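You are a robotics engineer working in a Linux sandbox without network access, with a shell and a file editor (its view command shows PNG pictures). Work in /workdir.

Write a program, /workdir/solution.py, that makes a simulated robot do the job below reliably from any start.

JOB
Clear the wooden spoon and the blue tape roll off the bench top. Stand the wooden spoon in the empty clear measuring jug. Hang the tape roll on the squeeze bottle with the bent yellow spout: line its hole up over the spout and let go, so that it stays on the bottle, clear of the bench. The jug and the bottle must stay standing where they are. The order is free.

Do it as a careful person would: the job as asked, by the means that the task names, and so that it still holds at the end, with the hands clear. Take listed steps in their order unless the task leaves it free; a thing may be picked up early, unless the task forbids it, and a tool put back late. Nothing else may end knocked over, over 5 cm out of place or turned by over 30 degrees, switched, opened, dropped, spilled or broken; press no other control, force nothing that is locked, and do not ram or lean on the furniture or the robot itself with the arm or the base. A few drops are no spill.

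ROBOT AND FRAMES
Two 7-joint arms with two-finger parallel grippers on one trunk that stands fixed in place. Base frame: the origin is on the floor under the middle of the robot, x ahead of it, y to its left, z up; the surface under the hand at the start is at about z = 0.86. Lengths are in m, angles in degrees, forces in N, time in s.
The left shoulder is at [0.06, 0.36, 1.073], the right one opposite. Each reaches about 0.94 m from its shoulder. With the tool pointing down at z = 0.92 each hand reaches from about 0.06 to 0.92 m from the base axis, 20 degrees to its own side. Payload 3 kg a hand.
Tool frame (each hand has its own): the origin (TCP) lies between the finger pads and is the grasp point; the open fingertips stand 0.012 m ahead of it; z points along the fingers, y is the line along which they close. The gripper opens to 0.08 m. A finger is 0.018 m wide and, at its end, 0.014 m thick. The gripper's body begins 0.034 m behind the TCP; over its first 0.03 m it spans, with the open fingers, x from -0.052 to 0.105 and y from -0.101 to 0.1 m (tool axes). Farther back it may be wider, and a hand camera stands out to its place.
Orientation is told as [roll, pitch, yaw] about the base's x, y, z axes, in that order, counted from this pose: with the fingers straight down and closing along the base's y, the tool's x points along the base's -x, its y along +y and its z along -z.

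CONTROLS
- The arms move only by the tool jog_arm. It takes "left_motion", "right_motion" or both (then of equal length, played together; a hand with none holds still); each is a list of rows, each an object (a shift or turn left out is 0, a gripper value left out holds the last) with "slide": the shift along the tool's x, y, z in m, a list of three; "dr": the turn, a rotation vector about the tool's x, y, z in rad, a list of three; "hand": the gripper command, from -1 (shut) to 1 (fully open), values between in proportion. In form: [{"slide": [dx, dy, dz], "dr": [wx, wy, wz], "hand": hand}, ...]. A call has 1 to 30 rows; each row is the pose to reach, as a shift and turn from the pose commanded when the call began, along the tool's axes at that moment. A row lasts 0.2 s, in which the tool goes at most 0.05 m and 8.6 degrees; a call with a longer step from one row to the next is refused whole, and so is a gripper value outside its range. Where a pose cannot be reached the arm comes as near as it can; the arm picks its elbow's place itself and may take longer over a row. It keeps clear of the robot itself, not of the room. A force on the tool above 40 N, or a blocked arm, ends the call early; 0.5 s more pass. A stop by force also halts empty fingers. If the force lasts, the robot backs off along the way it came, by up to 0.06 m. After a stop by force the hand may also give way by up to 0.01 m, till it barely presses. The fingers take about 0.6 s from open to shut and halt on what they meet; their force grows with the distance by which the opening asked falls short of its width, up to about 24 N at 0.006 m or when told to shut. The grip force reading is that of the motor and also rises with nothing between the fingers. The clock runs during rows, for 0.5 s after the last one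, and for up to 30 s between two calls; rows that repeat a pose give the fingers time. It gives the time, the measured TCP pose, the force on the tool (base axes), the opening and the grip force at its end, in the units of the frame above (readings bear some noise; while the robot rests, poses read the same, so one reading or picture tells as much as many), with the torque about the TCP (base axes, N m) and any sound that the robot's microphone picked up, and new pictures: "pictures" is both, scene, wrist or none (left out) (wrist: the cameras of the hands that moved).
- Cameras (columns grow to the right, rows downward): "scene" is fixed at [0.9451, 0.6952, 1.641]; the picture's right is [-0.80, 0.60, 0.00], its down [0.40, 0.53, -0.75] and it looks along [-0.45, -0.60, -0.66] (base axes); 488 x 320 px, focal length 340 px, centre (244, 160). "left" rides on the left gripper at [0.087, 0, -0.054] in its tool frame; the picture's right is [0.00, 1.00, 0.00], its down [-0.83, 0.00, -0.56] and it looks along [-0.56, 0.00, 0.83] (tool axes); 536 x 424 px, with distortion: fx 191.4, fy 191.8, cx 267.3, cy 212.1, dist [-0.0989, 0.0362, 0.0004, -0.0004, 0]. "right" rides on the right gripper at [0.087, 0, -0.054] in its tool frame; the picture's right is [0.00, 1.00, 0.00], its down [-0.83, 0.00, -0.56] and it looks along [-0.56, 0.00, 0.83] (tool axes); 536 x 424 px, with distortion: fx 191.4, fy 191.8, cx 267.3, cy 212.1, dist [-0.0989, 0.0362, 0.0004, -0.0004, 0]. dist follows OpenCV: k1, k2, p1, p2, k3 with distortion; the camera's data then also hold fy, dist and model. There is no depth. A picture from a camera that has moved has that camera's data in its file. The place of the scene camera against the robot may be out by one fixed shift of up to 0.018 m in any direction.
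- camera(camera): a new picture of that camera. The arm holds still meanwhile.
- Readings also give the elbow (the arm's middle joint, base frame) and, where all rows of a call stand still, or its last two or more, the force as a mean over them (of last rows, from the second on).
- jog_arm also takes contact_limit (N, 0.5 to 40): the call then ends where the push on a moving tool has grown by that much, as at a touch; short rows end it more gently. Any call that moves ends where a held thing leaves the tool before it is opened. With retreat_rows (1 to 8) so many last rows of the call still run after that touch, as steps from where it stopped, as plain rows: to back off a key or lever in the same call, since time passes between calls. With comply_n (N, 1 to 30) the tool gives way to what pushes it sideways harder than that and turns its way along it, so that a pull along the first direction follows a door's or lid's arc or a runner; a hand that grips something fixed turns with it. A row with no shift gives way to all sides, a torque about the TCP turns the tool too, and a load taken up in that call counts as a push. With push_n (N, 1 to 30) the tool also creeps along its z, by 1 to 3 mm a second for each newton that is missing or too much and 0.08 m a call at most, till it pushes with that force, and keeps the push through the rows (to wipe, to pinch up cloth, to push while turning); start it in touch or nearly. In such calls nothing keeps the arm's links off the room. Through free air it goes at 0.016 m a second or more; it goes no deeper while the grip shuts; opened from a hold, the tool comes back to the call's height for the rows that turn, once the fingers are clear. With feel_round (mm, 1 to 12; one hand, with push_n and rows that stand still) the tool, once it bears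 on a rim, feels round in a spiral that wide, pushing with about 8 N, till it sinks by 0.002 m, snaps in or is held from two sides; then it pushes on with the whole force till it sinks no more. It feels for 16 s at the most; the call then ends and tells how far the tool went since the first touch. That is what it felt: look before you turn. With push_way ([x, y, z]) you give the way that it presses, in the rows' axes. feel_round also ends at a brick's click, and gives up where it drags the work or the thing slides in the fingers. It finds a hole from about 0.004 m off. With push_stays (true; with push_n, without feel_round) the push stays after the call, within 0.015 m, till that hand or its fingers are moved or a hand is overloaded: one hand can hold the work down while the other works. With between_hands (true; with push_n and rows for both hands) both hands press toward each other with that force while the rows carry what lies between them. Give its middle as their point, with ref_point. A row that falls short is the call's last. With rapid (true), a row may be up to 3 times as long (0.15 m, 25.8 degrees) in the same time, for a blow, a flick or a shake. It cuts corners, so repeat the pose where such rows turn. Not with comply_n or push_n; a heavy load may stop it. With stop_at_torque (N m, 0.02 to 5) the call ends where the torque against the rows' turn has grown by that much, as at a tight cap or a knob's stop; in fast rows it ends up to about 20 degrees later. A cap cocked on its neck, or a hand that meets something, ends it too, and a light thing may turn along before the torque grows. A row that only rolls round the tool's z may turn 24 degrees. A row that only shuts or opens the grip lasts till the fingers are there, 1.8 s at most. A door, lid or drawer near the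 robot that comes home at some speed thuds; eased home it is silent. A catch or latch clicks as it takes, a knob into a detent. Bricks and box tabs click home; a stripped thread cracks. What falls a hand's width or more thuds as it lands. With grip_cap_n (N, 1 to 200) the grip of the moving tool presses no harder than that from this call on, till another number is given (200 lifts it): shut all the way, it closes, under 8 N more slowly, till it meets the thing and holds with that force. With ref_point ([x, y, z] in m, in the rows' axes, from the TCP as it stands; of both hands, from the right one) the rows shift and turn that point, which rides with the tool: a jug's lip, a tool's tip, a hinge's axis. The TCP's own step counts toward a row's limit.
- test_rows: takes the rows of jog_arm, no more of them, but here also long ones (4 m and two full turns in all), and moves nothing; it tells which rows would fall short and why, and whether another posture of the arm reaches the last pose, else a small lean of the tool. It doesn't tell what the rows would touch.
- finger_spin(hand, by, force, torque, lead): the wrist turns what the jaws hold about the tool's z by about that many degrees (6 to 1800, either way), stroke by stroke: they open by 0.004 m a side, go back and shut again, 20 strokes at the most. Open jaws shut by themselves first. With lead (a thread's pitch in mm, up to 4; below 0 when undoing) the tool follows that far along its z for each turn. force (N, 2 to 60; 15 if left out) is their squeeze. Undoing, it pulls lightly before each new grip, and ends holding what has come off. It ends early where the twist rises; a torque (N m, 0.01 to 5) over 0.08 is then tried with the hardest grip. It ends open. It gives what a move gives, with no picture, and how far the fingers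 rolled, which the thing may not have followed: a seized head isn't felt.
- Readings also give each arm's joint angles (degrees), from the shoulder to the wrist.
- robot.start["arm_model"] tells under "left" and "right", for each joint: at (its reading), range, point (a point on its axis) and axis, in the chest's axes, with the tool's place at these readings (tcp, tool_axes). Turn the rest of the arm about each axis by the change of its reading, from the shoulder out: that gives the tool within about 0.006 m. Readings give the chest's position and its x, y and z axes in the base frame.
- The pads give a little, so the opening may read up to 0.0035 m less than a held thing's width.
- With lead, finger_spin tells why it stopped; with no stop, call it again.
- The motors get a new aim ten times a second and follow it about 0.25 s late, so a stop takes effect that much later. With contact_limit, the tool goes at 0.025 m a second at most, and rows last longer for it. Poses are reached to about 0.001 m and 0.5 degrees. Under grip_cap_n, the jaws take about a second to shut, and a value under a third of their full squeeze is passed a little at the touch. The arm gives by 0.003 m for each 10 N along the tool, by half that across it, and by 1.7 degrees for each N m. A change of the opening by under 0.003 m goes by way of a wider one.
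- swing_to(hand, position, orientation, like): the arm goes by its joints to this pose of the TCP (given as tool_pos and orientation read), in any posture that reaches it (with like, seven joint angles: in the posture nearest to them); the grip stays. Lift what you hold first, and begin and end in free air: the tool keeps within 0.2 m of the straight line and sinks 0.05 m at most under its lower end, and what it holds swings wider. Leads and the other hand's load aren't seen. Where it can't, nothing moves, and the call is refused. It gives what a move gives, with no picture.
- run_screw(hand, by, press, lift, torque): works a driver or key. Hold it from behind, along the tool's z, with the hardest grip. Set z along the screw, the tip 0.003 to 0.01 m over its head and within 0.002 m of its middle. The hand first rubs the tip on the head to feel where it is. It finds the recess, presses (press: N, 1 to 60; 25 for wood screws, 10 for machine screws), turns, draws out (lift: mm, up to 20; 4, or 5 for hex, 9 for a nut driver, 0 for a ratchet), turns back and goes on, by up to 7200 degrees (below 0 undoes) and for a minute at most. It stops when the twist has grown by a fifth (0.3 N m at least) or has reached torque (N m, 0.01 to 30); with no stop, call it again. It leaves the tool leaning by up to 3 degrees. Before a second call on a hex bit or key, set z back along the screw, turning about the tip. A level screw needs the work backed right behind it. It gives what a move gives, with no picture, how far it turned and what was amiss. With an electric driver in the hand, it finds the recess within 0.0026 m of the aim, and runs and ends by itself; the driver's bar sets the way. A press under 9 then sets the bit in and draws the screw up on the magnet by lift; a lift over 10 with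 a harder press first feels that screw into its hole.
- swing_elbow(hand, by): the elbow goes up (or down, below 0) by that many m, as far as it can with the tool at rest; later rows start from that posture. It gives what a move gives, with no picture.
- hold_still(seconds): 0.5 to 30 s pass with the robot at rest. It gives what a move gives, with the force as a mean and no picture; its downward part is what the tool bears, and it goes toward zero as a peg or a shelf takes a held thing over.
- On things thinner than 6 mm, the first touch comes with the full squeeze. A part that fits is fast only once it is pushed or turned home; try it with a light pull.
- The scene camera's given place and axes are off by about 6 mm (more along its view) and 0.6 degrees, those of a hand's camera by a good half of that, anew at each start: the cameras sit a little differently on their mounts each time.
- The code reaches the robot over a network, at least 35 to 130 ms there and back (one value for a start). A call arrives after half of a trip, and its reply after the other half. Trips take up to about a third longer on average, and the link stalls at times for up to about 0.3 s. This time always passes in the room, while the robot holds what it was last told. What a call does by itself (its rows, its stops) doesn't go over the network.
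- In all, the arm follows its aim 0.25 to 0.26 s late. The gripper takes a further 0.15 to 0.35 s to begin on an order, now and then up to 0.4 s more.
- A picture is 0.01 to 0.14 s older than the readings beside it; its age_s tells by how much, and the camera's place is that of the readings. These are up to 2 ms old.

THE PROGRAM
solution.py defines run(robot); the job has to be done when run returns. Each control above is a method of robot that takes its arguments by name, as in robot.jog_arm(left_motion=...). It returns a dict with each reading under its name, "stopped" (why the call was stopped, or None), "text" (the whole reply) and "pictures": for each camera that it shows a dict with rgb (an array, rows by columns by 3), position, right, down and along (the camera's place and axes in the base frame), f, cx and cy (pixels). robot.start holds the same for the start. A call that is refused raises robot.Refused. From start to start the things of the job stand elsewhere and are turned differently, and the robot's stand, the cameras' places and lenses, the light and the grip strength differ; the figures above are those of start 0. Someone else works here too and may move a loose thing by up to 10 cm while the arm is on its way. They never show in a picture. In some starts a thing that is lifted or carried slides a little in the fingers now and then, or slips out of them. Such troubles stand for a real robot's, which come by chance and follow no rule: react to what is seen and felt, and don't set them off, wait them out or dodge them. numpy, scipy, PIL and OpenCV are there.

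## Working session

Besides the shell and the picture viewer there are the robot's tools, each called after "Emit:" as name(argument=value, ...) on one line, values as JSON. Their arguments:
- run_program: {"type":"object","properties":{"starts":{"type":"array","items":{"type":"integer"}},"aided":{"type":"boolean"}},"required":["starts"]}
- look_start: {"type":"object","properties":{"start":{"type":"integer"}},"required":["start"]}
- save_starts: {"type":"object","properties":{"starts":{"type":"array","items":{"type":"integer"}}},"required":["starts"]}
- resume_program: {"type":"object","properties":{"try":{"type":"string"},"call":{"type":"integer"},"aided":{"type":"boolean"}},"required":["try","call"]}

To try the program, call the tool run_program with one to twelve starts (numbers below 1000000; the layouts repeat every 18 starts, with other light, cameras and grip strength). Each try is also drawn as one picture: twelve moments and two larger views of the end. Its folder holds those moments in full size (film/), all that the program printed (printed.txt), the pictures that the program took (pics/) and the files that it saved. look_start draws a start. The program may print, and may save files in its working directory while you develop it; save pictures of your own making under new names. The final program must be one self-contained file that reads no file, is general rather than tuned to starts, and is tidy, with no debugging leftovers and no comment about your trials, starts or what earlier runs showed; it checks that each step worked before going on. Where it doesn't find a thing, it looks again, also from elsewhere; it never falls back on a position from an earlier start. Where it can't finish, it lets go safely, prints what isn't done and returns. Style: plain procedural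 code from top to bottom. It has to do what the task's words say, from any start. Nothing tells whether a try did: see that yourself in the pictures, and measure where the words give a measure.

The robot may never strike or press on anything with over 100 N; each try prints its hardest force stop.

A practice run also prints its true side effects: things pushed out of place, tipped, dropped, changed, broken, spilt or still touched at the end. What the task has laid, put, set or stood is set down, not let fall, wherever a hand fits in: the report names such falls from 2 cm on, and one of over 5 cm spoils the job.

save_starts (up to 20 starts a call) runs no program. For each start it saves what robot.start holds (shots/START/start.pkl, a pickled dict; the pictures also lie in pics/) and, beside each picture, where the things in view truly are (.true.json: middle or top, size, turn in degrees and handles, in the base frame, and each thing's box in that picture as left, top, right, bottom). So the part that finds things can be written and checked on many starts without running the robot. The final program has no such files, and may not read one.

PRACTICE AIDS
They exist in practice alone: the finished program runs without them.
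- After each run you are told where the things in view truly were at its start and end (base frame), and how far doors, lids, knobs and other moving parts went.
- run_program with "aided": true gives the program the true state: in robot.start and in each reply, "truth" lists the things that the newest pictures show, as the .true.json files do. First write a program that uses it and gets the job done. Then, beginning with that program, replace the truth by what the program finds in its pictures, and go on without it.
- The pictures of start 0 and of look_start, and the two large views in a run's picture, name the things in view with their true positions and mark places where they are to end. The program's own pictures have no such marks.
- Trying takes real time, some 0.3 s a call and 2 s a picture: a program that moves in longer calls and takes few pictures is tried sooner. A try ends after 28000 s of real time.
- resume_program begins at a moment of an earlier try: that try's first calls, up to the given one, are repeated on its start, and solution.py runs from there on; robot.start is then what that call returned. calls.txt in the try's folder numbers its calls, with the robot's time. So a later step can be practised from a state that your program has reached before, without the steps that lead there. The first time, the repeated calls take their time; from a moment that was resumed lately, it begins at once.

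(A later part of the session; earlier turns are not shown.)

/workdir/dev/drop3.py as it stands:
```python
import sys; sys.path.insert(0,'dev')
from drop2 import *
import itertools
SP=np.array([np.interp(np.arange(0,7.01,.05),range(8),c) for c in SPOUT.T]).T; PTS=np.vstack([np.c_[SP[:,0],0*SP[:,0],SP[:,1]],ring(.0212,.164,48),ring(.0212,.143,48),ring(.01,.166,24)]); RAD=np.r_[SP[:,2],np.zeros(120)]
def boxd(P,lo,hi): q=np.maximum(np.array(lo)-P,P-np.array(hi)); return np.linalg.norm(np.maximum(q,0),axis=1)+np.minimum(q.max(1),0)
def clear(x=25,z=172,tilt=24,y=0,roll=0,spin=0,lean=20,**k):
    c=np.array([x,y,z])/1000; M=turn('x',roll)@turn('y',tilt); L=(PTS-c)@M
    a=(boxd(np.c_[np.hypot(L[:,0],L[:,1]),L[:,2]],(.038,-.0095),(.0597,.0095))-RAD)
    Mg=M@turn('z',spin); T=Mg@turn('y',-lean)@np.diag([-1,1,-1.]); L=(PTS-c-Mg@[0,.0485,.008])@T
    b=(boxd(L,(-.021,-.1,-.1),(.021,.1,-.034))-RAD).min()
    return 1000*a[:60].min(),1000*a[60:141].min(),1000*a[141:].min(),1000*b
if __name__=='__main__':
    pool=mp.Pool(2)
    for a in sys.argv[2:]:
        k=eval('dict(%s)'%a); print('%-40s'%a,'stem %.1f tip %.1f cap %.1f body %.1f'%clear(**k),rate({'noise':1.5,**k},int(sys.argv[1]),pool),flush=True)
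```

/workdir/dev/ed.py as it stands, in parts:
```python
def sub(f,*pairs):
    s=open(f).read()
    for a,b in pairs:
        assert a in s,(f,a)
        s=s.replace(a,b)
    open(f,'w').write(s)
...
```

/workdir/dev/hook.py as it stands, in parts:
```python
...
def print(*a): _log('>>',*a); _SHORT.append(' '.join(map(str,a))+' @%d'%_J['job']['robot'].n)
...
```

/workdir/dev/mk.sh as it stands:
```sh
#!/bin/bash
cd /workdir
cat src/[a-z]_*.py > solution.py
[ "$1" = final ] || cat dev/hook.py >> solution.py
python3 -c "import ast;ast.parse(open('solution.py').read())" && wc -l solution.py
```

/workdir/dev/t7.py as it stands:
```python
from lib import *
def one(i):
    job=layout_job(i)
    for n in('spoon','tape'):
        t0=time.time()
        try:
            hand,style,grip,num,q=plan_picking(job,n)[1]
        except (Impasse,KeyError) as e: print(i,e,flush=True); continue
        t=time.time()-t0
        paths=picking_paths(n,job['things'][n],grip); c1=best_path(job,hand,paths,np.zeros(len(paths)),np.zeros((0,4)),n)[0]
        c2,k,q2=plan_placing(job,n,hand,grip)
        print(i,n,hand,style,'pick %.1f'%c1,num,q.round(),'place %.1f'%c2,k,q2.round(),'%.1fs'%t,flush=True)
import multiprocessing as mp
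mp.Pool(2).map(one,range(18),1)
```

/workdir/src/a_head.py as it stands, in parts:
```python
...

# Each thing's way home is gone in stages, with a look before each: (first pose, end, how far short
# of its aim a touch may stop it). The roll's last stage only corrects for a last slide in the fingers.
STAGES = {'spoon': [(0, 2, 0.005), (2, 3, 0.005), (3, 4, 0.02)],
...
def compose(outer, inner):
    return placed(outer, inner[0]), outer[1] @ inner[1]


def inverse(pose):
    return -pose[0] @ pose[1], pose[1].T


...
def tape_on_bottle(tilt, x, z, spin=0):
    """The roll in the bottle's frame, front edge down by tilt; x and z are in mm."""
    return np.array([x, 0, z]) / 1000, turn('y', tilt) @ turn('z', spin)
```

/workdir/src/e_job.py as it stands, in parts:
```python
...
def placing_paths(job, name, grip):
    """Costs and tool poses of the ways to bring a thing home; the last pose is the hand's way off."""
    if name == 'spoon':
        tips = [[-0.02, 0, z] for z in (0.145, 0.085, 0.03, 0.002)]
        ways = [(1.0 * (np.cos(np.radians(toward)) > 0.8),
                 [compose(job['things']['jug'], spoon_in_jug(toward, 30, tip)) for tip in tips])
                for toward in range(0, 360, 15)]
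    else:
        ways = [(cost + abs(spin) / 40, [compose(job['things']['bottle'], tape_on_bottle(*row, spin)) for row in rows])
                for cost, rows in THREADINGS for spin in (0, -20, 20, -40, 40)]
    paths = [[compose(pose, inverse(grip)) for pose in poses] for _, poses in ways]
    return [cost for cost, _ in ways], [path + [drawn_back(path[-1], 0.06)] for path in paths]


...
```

```bash
cd /workdir && bash dev/mk.sh && OMP_NUM_THREADS=1 python3 dev/t7.py 2>&1 | grep tape | sort -n
```

```text
1401 solution.py
0 tape left 6 pick 0.2 1 [ -4.   6.  -6. 135.  -3.  19.   8.] place 4.2 0 [ 19.   8.   4. 100.  -0.  73. -77.] 1.9s
1 tape left 8 pick 0.1 11 [ 11.  22.   9. 102.  -2.  76.   6.] place 4.5 1 [  -2.   27.   12.   75.   -2.   73. -130.] 2.2s
2 tape left 8 pick 0.1 9 [  1.  -1.  10. 134. -12.  64. -27.] place 4.2 0 [  5.  -1.   9. 111.   0.  70. -80.] 3.1s
3 tape left 8 pick 0.2 7 [  3.  17.  -1. 112. -22.  60. -60.] place 4.3 0 [ 10.   0.   8. 109.  -0.  71. -48.] 1.9s
4 tape left 6 pick 0.2 1 [ -9.   5.  -5. 137.  -0.  18.   2.] place 4.3 0 [  18.   -2.   -4.  112.   -0.   70. -105.] 2.1s
5 tape left 2 pick 0.2 4 [  18.   34.  -13.   89.  -14.   51. -104.] place 4.2 0 [ 16.  23.  18.  79.  -7.  79. -75.] 2.1s
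6 tape left 8 pick 0.2 5 [ 13.  28. -14.  99. -17.  51. -94.] place 4.2 0 [  2.  16.  16.  89.  -4.  76. -72.] 1.8s
7 tape left 10 pick 0.3 4 [  16.   39.  -19.   86.  -24.   44. -102.] place 10.7 10 [  11.   29.    1.   73.   -3.   67. -166.] 1.2s
8 tape left 0 pick 0.2 22 [-10.  16.   5. 119.  20.  30. -51.] place 4.1 0 [ 15.  -2.   3. 112.   0.  70.  30.] 1.5s
9 tape left 10 pick 0.3 14 [-3. 37.  8. 80. 13. 91. 31.] place 4.8 0 [  14.    9.    0.  101.   -3.   58. -164.] 1.6s
10 tape left 8 pick 0.2 5 [ 15.  22. -14. 107. -19.  49. -91.] place 4.2 0 [  7.  24.   5.  77.  -2.  79. -79.] 1.5s
11 tape left 2 pick 0.1 12 [ -8.  12.  -5. 117.  -3.  71. -11.] place 4.2 0 [  2.  34.   5.  61.  -3.  85. -83.] 2.0s
12 tape left 6 pick 0.2 1 [  2.  14.  -9. 123.  -2.  23.  10.] place 4.3 0 [  19.   -0.    5.  109.    0.   71. -102.] 1.5s
13 tape left 0 pick 0.2 23 [15. 48. -6. 67.  8. 45. -8.] place 4.5 0 [   3.   -1.   -2.  111.   -0.   70. -139.] 1.7s
14 tape left 2 pick 0.2 12 [ 2. 31.  9. 88. -1. 81. 10.] place 4.3 0 [ -9. -16.   3. 127.   1.  69. -51.] 2.2s
15 tape left 8 pick 0.3 9 [ -9.  48.  12.  60. -23.  87. -40.] place 4.2 0 [  -4.   -1.    7.  111.    0.   70. -151.] 1.8s
16 tape left 3 pick 1.5 16 [ -2.  55. -12.  49.  16.  82.  48.] place 9.5 10 [  -8.   24.   17.   76.   -8.   93. -184.] 1.2s
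17 tape left 6 pick 0.2 0 [-23.  15.  13. 123.   1.  23. -11.] place 4.3 0 [  22.   -1.   -5.  110.   -0.   70. -105.] 2.0s
```

```bash
cd /workdir && cat > dev/t51.py <<'E'
import sys; sys.path.insert(0,'dev')
from drop3 import *
for tilt,x,z in[(24,25,172),(20,26,171),(20,26,172),(20,26,173),(21,26,172),(22,26,172)]:
    print((tilt,x,z),np.round(clear(x=x,z=z,tilt=tilt)[:3],1),'body:',[[round(clear(x=x,z=z,tilt=tilt,spin=s,lean=l)[3],1) for s in(0,-20,-40)] for l in(8,20,32,41)])
E
OMP_NUM_THREADS=1 python3 dev/t51.py | sed 's/np.float64//g'; time OMP_NUM_THREADS=1 python3 dev/drop3.py 600 "tilt=20,x=26,z=172,spin=0" "tilt=20,x=26,z=172,spin=-15" "tilt=20,x=26,z=172,spin=-30" "tilt=20,x=26,z=172,spin=-45"  "tilt=20,x=26,z=171,spin=0" "tilt=20,x=26,z=171,spin=-15" "tilt=20,x=26,z=171,spin=-30" "tilt=22,x=26,z=172,spin=-30"  "tilt=22,x=26,z=172,spin=0"
```

```text
(24, 25, 172) [ 3.6  4.6 11.8] body: [[(5.1), (5.2), (5.5)], [(3.9), (4.4), (5.1)], [(1.1), (1.9), (4.1)], [(-0.1), (0.8), (3.6)]]
(20, 26, 171) [3.5 2.8 8.8] body: [[(4.1), (4.1), (4.4)], [(2.0), (2.5), (3.9)], [(-0.4), (0.3), (2.5)], [(-1.3), (-0.4), (2.3)]]
(20, 26, 172) [3.5 1.8 9.8] body: [[(5.0), (5.1), (5.3)], [(3.0), (3.5), (4.9)], [(0.6), (1.3), (3.5)], [(-0.4), (0.5), (3.2)]]
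(20, 26, 173) [ 3.7  0.8 10.7] body: [[(6.0), (6.1), (6.3)], [(4.0), (4.5), (5.9)], [(1.5), (2.3), (4.4)], [(0.5), (1.4), (4.1)]]
(21, 26, 172) [ 3.3  2.5 10.3] body: [[(5.1), (5.2), (5.4)], [(3.2), (3.7), (5.1)], [(0.6), (1.4), (3.6)], [(-0.4), (0.5), (3.2)]]
(22, 26, 172) [ 3.   3.1 10.8] body: [[(5.2), (5.3), (5.5)], [(3.5), (4.0), (5.2)], [(0.7), (1.5), (3.8)], [(-0.4), (0.5), (3.3)]]
tilt=20,x=26,z=172,spin=0                stem 3.5 tip 1.8 cap 9.8 body 3.0 off cap 0.5% down 0.3% tipped 0.0%  roll mean 9 sd 13 99% 43
tilt=20,x=26,z=172,spin=-15              stem 3.5 tip 1.8 cap 9.8 body 3.3 off cap 0.3% down 0.0% tipped 0.0%  roll mean 2 sd 9 99% 31
tilt=20,x=26,z=172,spin=-30              stem 3.5 tip 1.8 cap 9.8 body 4.1 off cap 0.0% down 0.0% tipped 0.0%  roll mean -3 sd 9 99% 27
tilt=20,x=26,z=172,spin=-45              stem 3.5 tip 1.8 cap 9.8 body 5.4 off cap 0.2% down 0.0% tipped 0.0%  roll mean -5 sd 7 99% 26
tilt=20,x=26,z=171,spin=0                stem 3.5 tip 2.8 cap 8.8 body 2.0 off cap 0.3% down 0.0% tipped 0.0%  roll mean 8 sd 13 99% 43
tilt=20,x=26,z=171,spin=-15              stem 3.5 tip 2.8 cap 8.8 body 2.3 off cap 0.0% down 0.0% tipped 0.0%  roll mean 2 sd 8 99% 29
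tilt=20,x=26,z=171,spin=-30              stem 3.5 tip 2.8 cap 8.8 body 3.1 off cap 0.0% down 0.0% tipped 0.0%  roll mean -3 sd 9 99% 24
tilt=22,x=26,z=172,spin=-30              stem 3.0 tip 3.1 cap 10.8 body 4.6 off cap 0.2% down 0.0% tipped 0.0%  roll mean -3 sd 10 99% 27
tilt=22,x=26,z=172,spin=0                stem 3.0 tip 3.1 cap 10.8 body 3.5 off cap 1.7% down 0.7% tipped 0.0%  roll mean 9 sd 15 99% 44
real	2m4.235s
user	3m59.623s
sys	0m1.638s
```

```bash
cd /workdir && cp -r src src_bak_f && cat > /tmp/e1.py <<'E'
exec(open('dev/ed.py').read())
s=open('src/a_head.py').read().replace('(24, 25, 172)','(21, 26, 172)')
open('src/a_head.py','w').write(s)
sub('src/a_head.py',("""
# Each thing's way home""","""# Costs and angles by which the fingers hold the roll ahead of its side. Let go from farther back,
# it can swing off the cap and slide down the bottle.
AHEAD_OF_SIDE = [(0, 30), (0.3, 45), (0.5, 15), (2.5, 0)]

# Each thing's way home"""))
sub('src/e_job.py',("""        ways = [(cost + abs(spin) / 40, [compose(job['things']['bottle'], tape_on_bottle(*row, spin)) for row in rows])
                for cost, rows in THREADINGS for spin in (0, -20, 20, -40, 40)]
""","""        bottle, side = job['things']['bottle'], np.sign(inverse(grip)[0][1])
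        ways = [(cost + more, [compose(bottle, tape_on_bottle(*row, -side * ahead)) for row in rows])
                for cost, rows in THREADINGS for more, ahead in AHEAD_OF_SIDE]
"""))
E
cat dev/ed.py; python3 /tmp/e1.py && bash dev/mk.sh && OMP_NUM_THREADS=1 python3 dev/t7.py 2>&1 | grep tape | sort -n; grep -n "def fit_held" -A32 src/b_vision.py
```

```text
def sub(f,*pairs):
    s=open(f).read()
    for a,b in pairs:
        assert a in s,(f,a)
        s=s.replace(a,b)
    open(f,'w').write(s)
def swap(f,start,end,text):
    s=open(f).read(); a=s.index(start); b=s.index(end,a) if end else len(s)
    open(f,'w').write(s[:a]+text+s[b:])
1405 solution.py
0 tape left 6 pick 0.2 1 [ -4.   6.  -6. 135.  -3.  19.   8.] place 4.1 0 [  31.   15.   -6.   90.    2.   86. -104.] 2.1s
1 tape left 6 pick 0.2 23 [  1.   6.   9. 135.   3.  19.  -8.] place 4.1 0 [ 2. 26.  5. 77.  4. 69. 36.] 1.8s
2 tape left 8 pick 0.1 9 [  1.  -1.  10. 134. -12.  64. -27.] place 4.3 0 [   7.   -6.    5.  120.    2.   56. -112.] 2.5s
3 tape left 2 pick 0.3 2 [   9.   19.   -7.  115.  -16.   30. -135.] place 4.2 0 [ -1.  15.  11.  90.   5.  82. -29.] 1.7s
4 tape left 6 pick 0.2 1 [ -9.   5.  -5. 137.  -0.  18.   2.] place 4.2 0 [  20.    2.   -3.  107.   -4.   81. -128.] 2.2s
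5 tape left 2 pick 0.2 4 [  18.   34.  -13.   89.  -14.   51. -104.] place 4.1 0 [ 15.  29.  16.  70.  -3.  92. -50.] 1.8s
6 tape left 8 pick 0.2 5 [ 13.  28. -14.  99. -17.  51. -94.] place 4.2 0 [   7.   10.    7.  101.   -1.   59. -104.] 2.0s
7 tape left 11 pick 0.4 3 [  19.   37.  -25.   94.  -34.   26. -105.] place 9.7 10 [  -7.   26.   22.   83.   -5.   51. -179.] 1.0s
8 tape left 6 pick 0.3 3 [  9.  17. -19. 119. -13.  30.  47.] place 3.9 0 [  1.  -6.   5. 118.  11.  68. -15.] 2.0s
9 tape left 10 pick 0.3 14 [-3. 37.  8. 80. 13. 91. 31.] place 5.0 2 [  -2.   11.   15.   99.    3.   57. -182.] 1.6s
10 tape left 8 pick 0.2 5 [ 15.  22. -14. 107. -19.  49. -91.] place 4.2 0 [   1.   17.    8.   90.   -2.   62. -109.] 1.4s
11 tape left 8 pick 0.1 11 [-10.   8.   9. 123.  -7.  69. -12.] place 4.2 0 [  -3.    7.    7.  104.    1.   59. -114.] 1.7s
12 tape left 6 pick 0.2 1 [  2.  14.  -9. 123.  -2.  23.  10.] place 4.2 0 [  31.    4.   -4.  104.   -4.   81. -126.] 1.9s
13 tape left 8 pick 0.5 4 [  18.   48.  -13.   66.  -10.   61. -105.] place 4.3 0 [19. 11. -8. 95. -7. 80. 24.] 1.7s
14 tape left 2 pick 0.2 12 [ 2. 31.  9. 88. -1. 81. 10.] place 4.2 0 [-13. -15.   2. 126.   8.  76. -30.] 2.5s
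15 tape left 8 pick 0.3 9 [ -9.  48.  12.  60. -23.  87. -40.] place 4.5 0 [ -10.    2.   10.  110.   11.   67. -186.] 1.9s
16 tape left 3 pick 1.5 16 [ -2.  55. -12.  49.  16.  82.  48.] place 10.2 10 [   5.   26.    2.   73.   -4.   94. -172.] 1.3s
17 tape left 8 pick 0.2 12 [ 4. 31. -6. 87.  3. 82. -3.] place 4.2 0 [ 29.   3.  -9. 105.  -4.  81.  51.] 2.2s
339:def fit_held(view, name, last):
340-    """Pose of a held thing in the tool frame, from the area that its colour fills.
341-
342-    Between flat pads it can slide and swivel, but hardly shift or turn in any other way.
343-    """
344-    parts = spoon_parts() if name == 'spoon' else tape_parts()
345-    evidence = (2 * view[name] - 1) * view['valid'] / (1 + np.vdot(silhouette(view, parts, last), view['valid']))
346-
347-    def pose(values):
348-        along, deeper, swivel, aside, askew = values
349-        change = [along, aside, deeper], turn('z' if name == 'spoon' else 'x', askew)
350-        return compose((np.zeros(3), turn('y', swivel)), compose(last, change))
351-
352-    def score(values, _):
353-        doubt = abs(values[0]) + ((values[1] / 0.07) ** 2 if name == 'spoon' else 0)
354-        return np.vdot(silhouette(view, parts, pose(values)), evidence) - doubt
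355-
356-    guesses = [(along, 0, swivel, 0, 0) for along in (-0.012, 0, 0.012) for swivel in range(-60, 61, 6)]
357-    values, best = climb(score, max(guesses, key=lambda v: score(v, 0)), [0.006, 0.002, 3, 0.001, 1], [2, 2, 1])
358-    return pose(values), best
359-
360-
361-def camera_error(views):
362-    """How far a hand's camera sits from its given place, from where it shows the open pads."""
363-    pads = [('dark', np.array([[x, side * y, z] for x in (-0.009, 0.009) for y in (0.0404, 0.0494)
364-                               for z in (-0.0046, 0.012)]), 1, 60) for side in (-1, 1)]
365-    pose, score = fit_free(views, pads, (np.zeros(3), np.eye(3)), 0.003 * np.eye(6)[:3], [12, 5, 2])
366-    return -pose[0] if score > 0.3 else np.zeros(3)
```

Emit:
run_program(starts=[3048,3049,3050,3051,3052,3053,3054,3055,3056,3057,3058,3059])

```text
start 3048: the program ran to its end; ended at 261 s after 106 calls; force stops 0; side effects: none; picture: runs/049_start3048/film.png
truly, at the start (base frame, m): wooden spoon middle [0.628, -0.003, 0.868], turned 83.0 degrees; cloudy jug top [0.55, -0.426, 0.864], turned -151.0 degrees; masking tape roll middle [0.787, 0.382, 0.869], turned -171.0 degrees; wash bottle middle [0.73, 0.149, 0.965], turned -90.0 degrees
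truly, at the end (base frame, m): wooden spoon middle [0.535, -0.479, 0.982], turned 74.0 degrees; masking tape roll middle [0.732, 0.151, 1.004], turned -130.0 degrees; wash bottle middle [0.73, 0.149, 0.965], turned -90.0 degrees
truly, parts that move: upright clamp handle slides from 0 (shut) to -43 (open) mm: 0 at the start, 0 to 0 on the way, 0 at the end; upright clamp screw turns from 0 (shut) to 3700 (open) degrees: 7.3 at the start, 7.3 to 7.3 on the way, 7.3 at the end; upright clamp pad slides from -58 (shut) to 42 (open) mm: 0.1 at the start, 0.1 to 0.1 on the way, 0.1 at the end; dispenser trigger turns from 0 (shut) to 8 (open) degrees: -0 at the start, -0 to -0 on the way, -0 at the end; upper belt switch turns from -50 (shut) to 50 (open) degrees: 0 at the start, 0 to 0 on the way, 0 at the end; lower belt switch turns from -50 (shut) to 50 (open) degrees: 0 at the start, 0 to 0 on the way, 0 at the end; belt speed switch turns from -45 (shut) to 45 (open) degrees: -45 at the start, -45 to -45 on the way, -45 at the end; middle clamp screw turns from 0 (shut) to 3700 (open) degrees: 7.3 at the start, 7.3 to 7.3 on the way, 7.3 at the end
Setback: the tape has been moved @53
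Done: the spoon is at the jug. @106
Done: the tape is at the bottle. @106

start 3049: the program ran to its end; ended at 349 s after 144 calls; force stops 0; side effects: none; picture: runs/049_start3049/film.png
truly, at the start (base frame, m): wooden spoon middle [0.589, 0.099, 0.868], turned 113.0 degrees; cloudy jug top [0.751, -0.391, 0.864], turned 113.0 degrees; masking tape roll middle [0.862, 0.377, 0.869], turned -140.0 degrees; wash bottle middle [0.753, 0.163, 0.965], turned -179.0 degrees
truly, at the end (base frame, m): wooden spoon middle [0.732, -0.442, 0.982], turned 69.0 degrees; masking tape roll middle [0.755, 0.163, 1.004], turned 123.0 degrees; wash bottle middle [0.753, 0.163, 0.965], turned -179.0 degrees
truly, parts that move: upright clamp handle slides from 0 (shut) to -43 (open) mm: 0 at the start, 0 to 0 on the way, 0 at the end; upright clamp screw turns from 0 (shut) to 3700 (open) degrees: 7.3 at the start, 7.3 to 7.3 on the way, 7.3 at the end; upper belt switch turns from -50 (shut) to 50 (open) degrees: 0 at the start, 0 to 0 on the way, 0 at the end; lower belt switch turns from -50 (shut) to 50 (open) degrees: 0 at the start, 0 to 0 on the way, 0 at the end; belt speed switch turns from -45 (shut) to 45 (open) degrees: -45 at the start, -45 to -45 on the way, -45 at the end; upright clamp pad slides from -58 (shut) to 42 (open) mm: 0.1 at the start, 0.1 to 0.1 on the way, 0.1 at the end; dispenser trigger turns from 0 (shut) to 8 (open) degrees: -0 at the start, -0 to -0 on the way, -0 at the end; middle clamp screw turns from 0 (shut) to 3700 (open) degrees: 7.3 at the start, 7.3 to 7.3 on the way, 7.3 at the end
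Setback: the spoon is not in the fingers @24
Setback: the tape has shifted in the fingers @87
Setback: the tape cannot be brought home in this grip @89
Setback: the tape is not in the fingers @91
While backing out: the left hand ended 0.060 m and 0 degrees short of its aim @92
Done: the spoon is at the jug. @144
Done: the tape is at the bottle. @144

start 3050: the program ran to its end; ended at 455 s after 178 calls; force stops 0; side effects: none; picture: runs/049_start3050/film.png
truly, at the start (base frame, m): wooden spoon middle [0.558, 0.012, 0.868], turned -89.0 degrees; cloudy jug top [0.585, -0.247, 0.864], turned 3.0 degrees; masking tape roll middle [0.72, 0.443, 0.869], turned -150.0 degrees; wash bottle middle [0.532, 0.226, 0.965], turned -168.0 degrees; cloudy measuring jug middle [0.572, -0.248, 0.915], turned 3.0 degrees
truly, at the end (base frame, m): wooden spoon middle [0.627, -0.282, 0.982], turned 140.0 degrees; masking tape roll middle [0.534, 0.226, 1.004], turned 132.0 degrees; wash bottle middle [0.532, 0.226, 0.965], turned -168.0 degrees
truly, parts that move: upright clamp handle slides from 0 (shut) to -43 (open) mm: 0 at the start, 0 to 0 on the way, 0 at the end; upright clamp screw turns from 0 (shut) to 3700 (open) degrees: 7.3 at the start, 7.3 to 7.3 on the way, 7.3 at the end; upright clamp pad slides from -58 (shut) to 42 (open) mm: 0.1 at the start, 0.1 to 0.1 on the way, 0.1 at the end; dispenser trigger turns from 0 (shut) to 8 (open) degrees: -0 at the start, -0 to -0 on the way, -0 at the end; upper belt switch turns from -50 (shut) to 50 (open) degrees: 0 at the start, 0 to 0 on the way, 0 at the end; lower belt switch turns from -50 (shut) to 50 (open) degrees: 0 at the start, 0 to 0 on the way, 0 at the end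; belt speed switch turns from -45 (shut) to 45 (open) degrees: -45 at the start, -45 to -45 on the way, -45 at the end; middle clamp screw turns from 0 (shut) to 3700 (open) degrees: 7.3 at the start, 7.3 to 7.3 on the way, 7.3 at the end
Setback: the spoon is not in the fingers @22
Setback: the spoon is not in the fingers @47
Setback: the spoon is not in the fingers @70
Setback: the spoon has been moved @89
Done: the spoon is at the jug. @178
Done: the tape is at the bottle. @178

start 3051: the program ran to its end; ended at 281 s after 112 calls; force stops 0; side effects: none; picture: runs/049_start3051/film.png
truly, at the start (base frame, m): wooden spoon middle [0.653, -0.141, 0.868], turned -87.0 degrees; cloudy jug top [0.537, -0.403, 0.864], turned -92.0 degrees; masking tape roll middle [0.654, 0.317, 0.869], turned 62.0 degrees; wash bottle middle [0.654, 0.162, 0.965], turned 180.0 degrees; cloudy measuring jug middle [0.537, -0.39, 0.915], turned -92.0 degrees; upright clamp handle middle [0.907, 0.019, 1.062], slid to 0.0 (shut 0.0, open -0.043); upright clamp screw middle [0.918, 0.018, 0.986], turned to 7.3 degrees (shut 0.0, open 3700.0); upper belt switch middle [0.797, -0.579, 0.92], turned to 0.0 degrees (shut -50.0, open 50.0)
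truly, at the end (base frame, m): wooden spoon middle [0.521, -0.351, 0.983], turned -74.0 degrees; cloudy jug top [0.537, -0.404, 0.864], turned -91.0 degrees; masking tape roll middle [0.656, 0.163, 1.005], turned 164.0 degrees; wash bottle middle [0.654, 0.162, 0.965], turned 180.0 degrees
truly, parts that move: upright clamp handle slides from 0 (shut) to -43 (open) mm: 0 at the start, 0 to 0 on the way, 0 at the end; upright clamp screw turns from 0 (shut) to 3700 (open) degrees: 7.3 at the start, 7.3 to 7.3 on the way, 7.3 at the end; upper belt switch turns from -50 (shut) to 50 (open) degrees: 0 at the start, 0 to 0 on the way, 0 at the end; upright clamp pad slides from -58 (shut) to 42 (open) mm: 0.1 at the start, 0.1 to 0.1 on the way, 0.1 at the end; dispenser trigger turns from 0 (shut) to 8 (open) degrees: -0 at the start, -0 to -0 on the way, -0 at the end; lower belt switch turns from -50 (shut) to 50 (open) degrees: 0 at the start, 0 to 0 on the way, 0 at the end; belt speed switch turns from -45 (shut) to 45 (open) degrees: -45 at the start, -45 to -45 on the way, -45 at the end; middle clamp screw turns from 0 (shut) to 3700 (open) degrees: 7.3 at the start, 7.3 to 7.3 on the way, 7.3 at the end
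Setback: the spoon has been moved @20
Done: the spoon is at the jug. @112
Done: the tape is at the bottle. @112

start 3052: the program ran to its end; ended at 212 s after 91 calls; force stops 0; side effects: none; picture: runs/049_start3052/film.png
truly, at the start (base frame, m): wooden spoon middle [0.601, 0.088, 0.868], turned -41.0 degrees; cloudy jug top [0.699, -0.253, 0.864], turned 79.0 degrees; masking tape roll middle [0.755, 0.367, 0.869], turned 148.0 degrees; wash bottle middle [0.78, 0.199, 0.965], turned -90.0 degrees; cloudy measuring jug middle [0.696, -0.266, 0.915], turned 79.0 degrees; upright clamp handle middle [0.957, 0.069, 1.062], slid to 0.0 (shut 0.0, open -0.043)
truly, at the end (base frame, m): wooden spoon middle [0.667, -0.208, 0.982], turned -56.0 degrees; masking tape roll middle [0.778, 0.201, 1.004], turned 131.0 degrees; wash bottle middle [0.78, 0.199, 0.965], turned -90.0 degrees
truly, parts that move: upright clamp handle slides from 0 (shut) to -43 (open) mm: 0 at the start, 0 to 0 on the way, 0 at the end; upright clamp screw turns from 0 (shut) to 3700 (open) degrees: 7.3 at the start, 7.3 to 7.3 on the way, 7.3 at the end; upper belt switch turns from -50 (shut) to 50 (open) degrees: 0 at the start, 0 to 0 on the way, 0 at the end; lower belt switch turns from -50 (shut) to 50 (open) degrees: 0 at the start, 0 to 0 on the way, 0 at the end; belt speed switch turns from -45 (shut) to 45 (open) degrees: -45 at the start, -45 to -45 on the way, -45 at the end; upright clamp pad slides from -58 (shut) to 42 (open) mm: 0.1 at the start, 0.1 to 0.1 on the way, 0.1 at the end; dispenser trigger turns from 0 (shut) to 8 (open) degrees: -0 at the start, -0 to -0 on the way, -0 at the end
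Done: the spoon is at the jug. @91
Done: the tape is at the bottle. @91

start 3053: the program ran to its end; ended at 218 s after 89 calls; force stops 0; side effects: none; picture: runs/049_start3053/film.png
truly, at the start (base frame, m): wooden spoon middle [0.563, 0.124, 0.868], turned -131.0 degrees; cloudy jug top [0.559, -0.233, 0.864], turned -14.0 degrees; masking tape roll middle [0.557, 0.434, 0.869], turned -18.0 degrees; wash bottle middle [0.73, 0.249, 0.965], turned -90.0 degrees; cloudy measuring jug middle [0.546, -0.23, 0.915], turned -14.0 degrees
truly, at the end (base frame, m): wooden spoon middle [0.535, -0.281, 0.983], turned 65.0 degrees; masking tape roll middle [0.731, 0.251, 1.004], turned -133.0 degrees; wash bottle middle [0.73, 0.249, 0.965], turned -90.0 degrees
truly, parts that move: upright clamp handle slides from 0 (shut) to -43 (open) mm: 0 at the start, 0 to 0 on the way, 0 at the end; upright clamp screw turns from 0 (shut) to 3700 (open) degrees: 7.3 at the start, 7.3 to 7.3 on the way, 7.3 at the end; upright clamp pad slides from -58 (shut) to 42 (open) mm: 0.1 at the start, 0.1 to 0.1 on the way, 0.1 at the end; dispenser trigger turns from 0 (shut) to 8 (open) degrees: -0 at the start, -0 to -0 on the way, -0 at the end; upper belt switch turns from -50 (shut) to 50 (open) degrees: 0 at the start, 0 to 0 on the way, 0 at the end; lower belt switch turns from -50 (shut) to 50 (open) degrees: 0 at the start, 0 to 0 on the way, 0 at the end; belt speed switch turns from -45 (shut) to 45 (open) degrees: -45 at the start, -45 to -45 on the way, -45 at the end; middle clamp screw turns from 0 (shut) to 3700 (open) degrees: 7.3 at the start, 7.3 to 7.3 on the way, 7.3 at the end
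Done: the spoon is at the jug. @89
Done: the tape is at the bottle. @89

start 3054: the program ran to its end; ended at 317 s after 132 calls; force stops 0; side effects: none; picture: runs/049_start3054/film.png
truly, at the start (base frame, m): wooden spoon middle [0.648, -0.013, 0.868], turned -51.0 degrees; masking tape roll middle [0.697, 0.393, 0.869], turned 9.0 degrees; wash bottle middle [0.557, 0.195, 0.965], turned 54.0 degrees; cloudy measuring jug middle [0.53, -0.362, 0.915], turned 155.0 degrees
truly, at the end (base frame, m): wooden spoon middle [0.499, -0.305, 0.982], turned -70.0 degrees; masking tape roll middle [0.555, 0.194, 1.004], turned 46.0 degrees; wash bottle middle [0.557, 0.195, 0.965], turned 54.0 degrees
truly, parts that move: upright clamp handle slides from 0 (shut) to -43 (open) mm: 0 at the start, 0 to 0 on the way, 0 at the end; upright clamp screw turns from 0 (shut) to 3700 (open) degrees: 7.3 at the start, 7.3 to 7.3 on the way, 7.3 at the end; upright clamp pad slides from -58 (shut) to 42 (open) mm: 0.1 at the start, 0.1 to 0.1 on the way, 0.1 at the end; dispenser trigger turns from 0 (shut) to 8 (open) degrees: -0 at the start, -0 to -0 on the way, -0 at the end; upper belt switch turns from -50 (shut) to 50 (open) degrees: 0 at the start, 0 to 0 on the way, 0 at the end; lower belt switch turns from -50 (shut) to 50 (open) degrees: 0 at the start, 0 to 0 on the way, 0 at the end; belt speed switch turns from -45 (shut) to 45 (open) degrees: -45 at the start, -45 to -45 on the way, -45 at the end; middle clamp screw turns from 0 (shut) to 3700 (open) degrees: 7.3 at the start, 7.3 to 7.3 on the way, 7.3 at the end
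Setback: the spoon has been moved @20
Setback: the spoon is not in the fingers @43
Done: the spoon is at the jug. @132
Done: the tape is at the bottle. @132

start 3055: the program ran to its end; ended at 217 s after 89 calls; force stops 0; side effects: none; picture: runs/049_start3055/film.png
truly, at the start (base frame, m): wooden spoon middle [0.681, 0.027, 0.868], turned 15.0 degrees; masking tape roll middle [0.883, 0.249, 0.869], turned 32.0 degrees; wash bottle middle [0.673, 0.337, 0.965], turned 40.0 degrees; cloudy measuring jug middle [0.628, -0.157, 0.915], turned 89.0 degrees
truly, at the end (base frame, m): wooden spoon middle [0.59, -0.104, 0.982], turned -45.0 degrees; cloudy jug top [0.628, -0.144, 0.864], turned 89.0 degrees; masking tape roll middle [0.67, 0.339, 1.004], turned 149.0 degrees; wash bottle middle [0.673, 0.337, 0.965], turned 40.0 degrees
truly, parts that move: upright clamp handle slides from 0 (shut) to -43 (open) mm: 0 at the start, 0 to 0 on the way, 0 at the end; upright clamp screw turns from 0 (shut) to 3700 (open) degrees: 7.3 at the start, 7.3 to 7.3 on the way, 7.3 at the end; upper belt switch turns from -50 (shut) to 50 (open) degrees: 0 at the start, 0 to 0 on the way, 0 at the end; lower belt switch turns from -50 (shut) to 50 (open) degrees: 0 at the start, 0 to 0 on the way, 0 at the end; belt speed switch turns from -45 (shut) to 45 (open) degrees: -45 at the start, -45 to -45 on the way, -45 at the end; upright clamp pad slides from -58 (shut) to 42 (open) mm: 0.1 at the start, 0.1 to 0.1 on the way, 0.1 at the end; middle clamp screw turns from 0 (shut) to 3700 (open) degrees: 7.3 at the start, 7.3 to 7.3 on the way, 7.3 at the end
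Done: the spoon is at the jug. @89
Done: the tape is at the bottle. @89

start 3056: the program ran to its end; ended at 208 s after 87 calls; force stops 0; side effects: none; picture: runs/049_start3056/film.png
truly, at the start (base frame, m): wooden spoon middle [0.536, -0.118, 0.868], turned 136.0 degrees; cloudy jug top [0.583, -0.375, 0.864], turned -34.0 degrees; masking tape roll middle [0.673, 0.208, 0.869], turned -7.0 degrees; wash bottle middle [0.521, 0.346, 0.965], turned -45.0 degrees; cloudy measuring jug middle [0.572, -0.368, 0.915], turned -34.0 degrees; upright clamp handle middle [0.857, 0.069, 1.062], slid to 0.0 (shut 0.0, open -0.043); upright clamp screw middle [0.868, 0.068, 0.986], turned to 7.3 degrees (shut 0.0, open 3700.0)
truly, at the end (base frame, m): wooden spoon middle [0.552, -0.42, 0.982], turned 55.0 degrees; masking tape roll middle [0.519, 0.347, 1.004], turned -41.0 degrees; wash bottle middle [0.521, 0.346, 0.965], turned -45.0 degrees
truly, parts that move: upright clamp handle slides from 0 (shut) to -43 (open) mm: 0 at the start, 0 to 0 on the way, 0 at the end; upright clamp screw turns from 0 (shut) to 3700 (open) degrees: 7.3 at the start, 7.3 to 7.3 on the way, 7.3 at the end; upright clamp pad slides from -58 (shut) to 42 (open) mm: 0.1 at the start, 0.1 to 0.1 on the way, 0.1 at the end; dispenser trigger turns from 0 (shut) to 8 (open) degrees: -0 at the start, -0 to -0 on the way, -0 at the end; upper belt switch turns from -50 (shut) to 50 (open) degrees: 0 at the start, 0 to 0 on the way, 0 at the end; lower belt switch turns from -50 (shut) to 50 (open) degrees: 0 at the start, 0 to 0 on the way, 0 at the end; belt speed switch turns from -45 (shut) to 45 (open) degrees: -45 at the start, -45 to -45 on the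 way, -45 at the end; middle clamp screw turns from 0 (shut) to 3700 (open) degrees: 7.3 at the start, 7.3 to 7.3 on the way, 7.3 at the end
Done: the spoon is at the jug. @87
Done: the tape is at the bottle. @87

start 3057: the program ran to its end; ended at 213 s after 88 calls; force stops 0; side effects: none; picture: runs/049_start3057/film.png
truly, at the start (base frame, m): wooden spoon middle [0.61, 0.002, 0.868], turned -33.0 degrees; cloudy jug top [0.574, -0.263, 0.864], turned -70.0 degrees; masking tape roll middle [0.808, 0.465, 0.869], turned -53.0 degrees; wash bottle middle [0.598, 0.269, 0.965], turned -154.0 degrees; cloudy measuring jug middle [0.569, -0.251, 0.915], turned -70.0 degrees
truly, at the end (base frame, m): wooden spoon middle [0.543, -0.22, 0.983], turned -54.0 degrees; masking tape roll middle [0.596, 0.271, 1.005], turned -104.0 degrees; wash bottle middle [0.598, 0.269, 0.965], turned -154.0 degrees
truly, parts that move: upright clamp handle slides from 0 (shut) to -43 (open) mm: 0 at the start, 0 to 0 on the way, 0 at the end; upright clamp screw turns from 0 (shut) to 3700 (open) degrees: 7.3 at the start, 7.3 to 7.3 on the way, 7.3 at the end; upright clamp pad slides from -58 (shut) to 42 (open) mm: 0.1 at the start, 0.1 to 0.1 on the way, 0.1 at the end; dispenser trigger turns from 0 (shut) to 8 (open) degrees: -0 at the start, -0 to -0 on the way, -0 at the end; upper belt switch turns from -50 (shut) to 50 (open) degrees: 0 at the start, 0 to 0 on the way, 0 at the end; lower belt switch turns from -50 (shut) to 50 (open) degrees: 0 at the start, 0 to 0 on the way, 0 at the end; belt speed switch turns from -45 (shut) to 45 (open) degrees: -45 at the start, -45 to -45 on the way, -45 at the end; middle clamp screw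 turns from 0 (shut) to 3700 (open) degrees: 7.3 at the start, 7.3 to 7.3 on the way, 7.3 at the end
Done: the spoon is at the jug. @88
Done: the tape is at the bottle. @88

start 3058: the program ran to its end; ended at 269 s after 112 calls; force stops 0; side effects: none; picture: runs/049_start3058/film.png
truly, at the start (base frame, m): wooden spoon middle [0.619, 0.064, 0.868], turned -4.0 degrees; cloudy jug top [0.718, -0.347, 0.864], turned 52.0 degrees; masking tape roll middle [0.865, 0.418, 0.869], turned 70.0 degrees; wash bottle middle [0.666, 0.359, 0.965], turned 167.0 degrees; cloudy measuring jug middle [0.71, -0.358, 0.915], turned 52.0 degrees; upright clamp handle middle [0.957, 0.069, 1.062], slid to 0.0 (shut 0.0, open -0.043)
truly, at the end (base frame, m): wooden spoon middle [0.692, -0.299, 0.982], turned -65.0 degrees; masking tape roll middle [0.668, 0.358, 1.004], turned -160.0 degrees; wash bottle middle [0.667, 0.36, 0.965], turned 169.0 degrees
truly, parts that move: upright clamp handle slides from 0 (shut) to -43 (open) mm: 0 at the start, 0 to 0 on the way, 0 at the end; upright clamp screw turns from 0 (shut) to 3700 (open) degrees: 7.3 at the start, 7.3 to 7.3 on the way, 7.3 at the end; upper belt switch turns from -50 (shut) to 50 (open) degrees: 0 at the start, 0 to 0 on the way, 0 at the end; lower belt switch turns from -50 (shut) to 50 (open) degrees: 0 at the start, 0 to 0 on the way, 0 at the end; belt speed switch turns from -45 (shut) to 45 (open) degrees: -45 at the start, -45 to -45 on the way, -45 at the end; upright clamp pad slides from -58 (shut) to 42 (open) mm: 0.1 at the start, 0.1 to 0.1 on the way, 0.1 at the end; middle clamp screw turns from 0 (shut) to 3700 (open) degrees: 7.3 at the start, 7.3 to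 7.3 on the way, 7.3 at the end; right clamp screw turns from 0 (shut) to 3700 (open) degrees: 7.3 at the start, 7.3 to 7.3 on the way, 7.3 at the end
Setback: the spoon has been moved @20
Done: the spoon is at the jug. @112
Done: the tape is at the bottle. @112

start 3059: the program ran to its end; ended at 282 s after 110 calls; force stops 0; side effects: none; picture: runs/049_start3059/film.png
truly, at the start (base frame, m): wooden spoon middle [0.6, -0.018, 0.868], turned 153.0 degrees; cloudy jug top [0.536, -0.191, 0.864], turned 0.0 degrees; masking tape roll middle [0.684, 0.416, 0.869], turned 122.0 degrees; wash bottle middle [0.57, 0.251, 0.965], turned 58.0 degrees; cloudy measuring jug middle [0.523, -0.191, 0.915], turned 0.0 degrees
truly, at the end (base frame, m): wooden spoon middle [0.523, -0.243, 0.983], turned 74.0 degrees; masking tape roll middle [0.569, 0.249, 1.004], turned -40.0 degrees; wash bottle middle [0.57, 0.251, 0.965], turned 59.0 degrees
truly, parts that move: upright clamp handle slides from 0 (shut) to -43 (open) mm: 0 at the start, 0 to 0 on the way, 0 at the end; upright clamp screw turns from 0 (shut) to 3700 (open) degrees: 7.3 at the start, 7.3 to 7.3 on the way, 7.3 at the end; upright clamp pad slides from -58 (shut) to 42 (open) mm: 0.1 at the start, 0.1 to 0.1 on the way, 0.1 at the end; dispenser trigger turns from 0 (shut) to 8 (open) degrees: -0 at the start, -0 to -0 on the way, -0 at the end; upper belt switch turns from -50 (shut) to 50 (open) degrees: 0 at the start, 0 to 0 on the way, 0 at the end; lower belt switch turns from -50 (shut) to 50 (open) degrees: 0 at the start, 0 to 0 on the way, 0 at the end; belt speed switch turns from -45 (shut) to 45 (open) degrees: -45 at the start, -45 to -45 on the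 way, -45 at the end; middle clamp screw turns from 0 (shut) to 3700 (open) degrees: 7.3 at the start, 7.3 to 7.3 on the way, 7.3 at the end
Setback: the tape is not in the fingers @55
Done: the spoon is at the jug. @110
Done: the tape is at the bottle. @110
```

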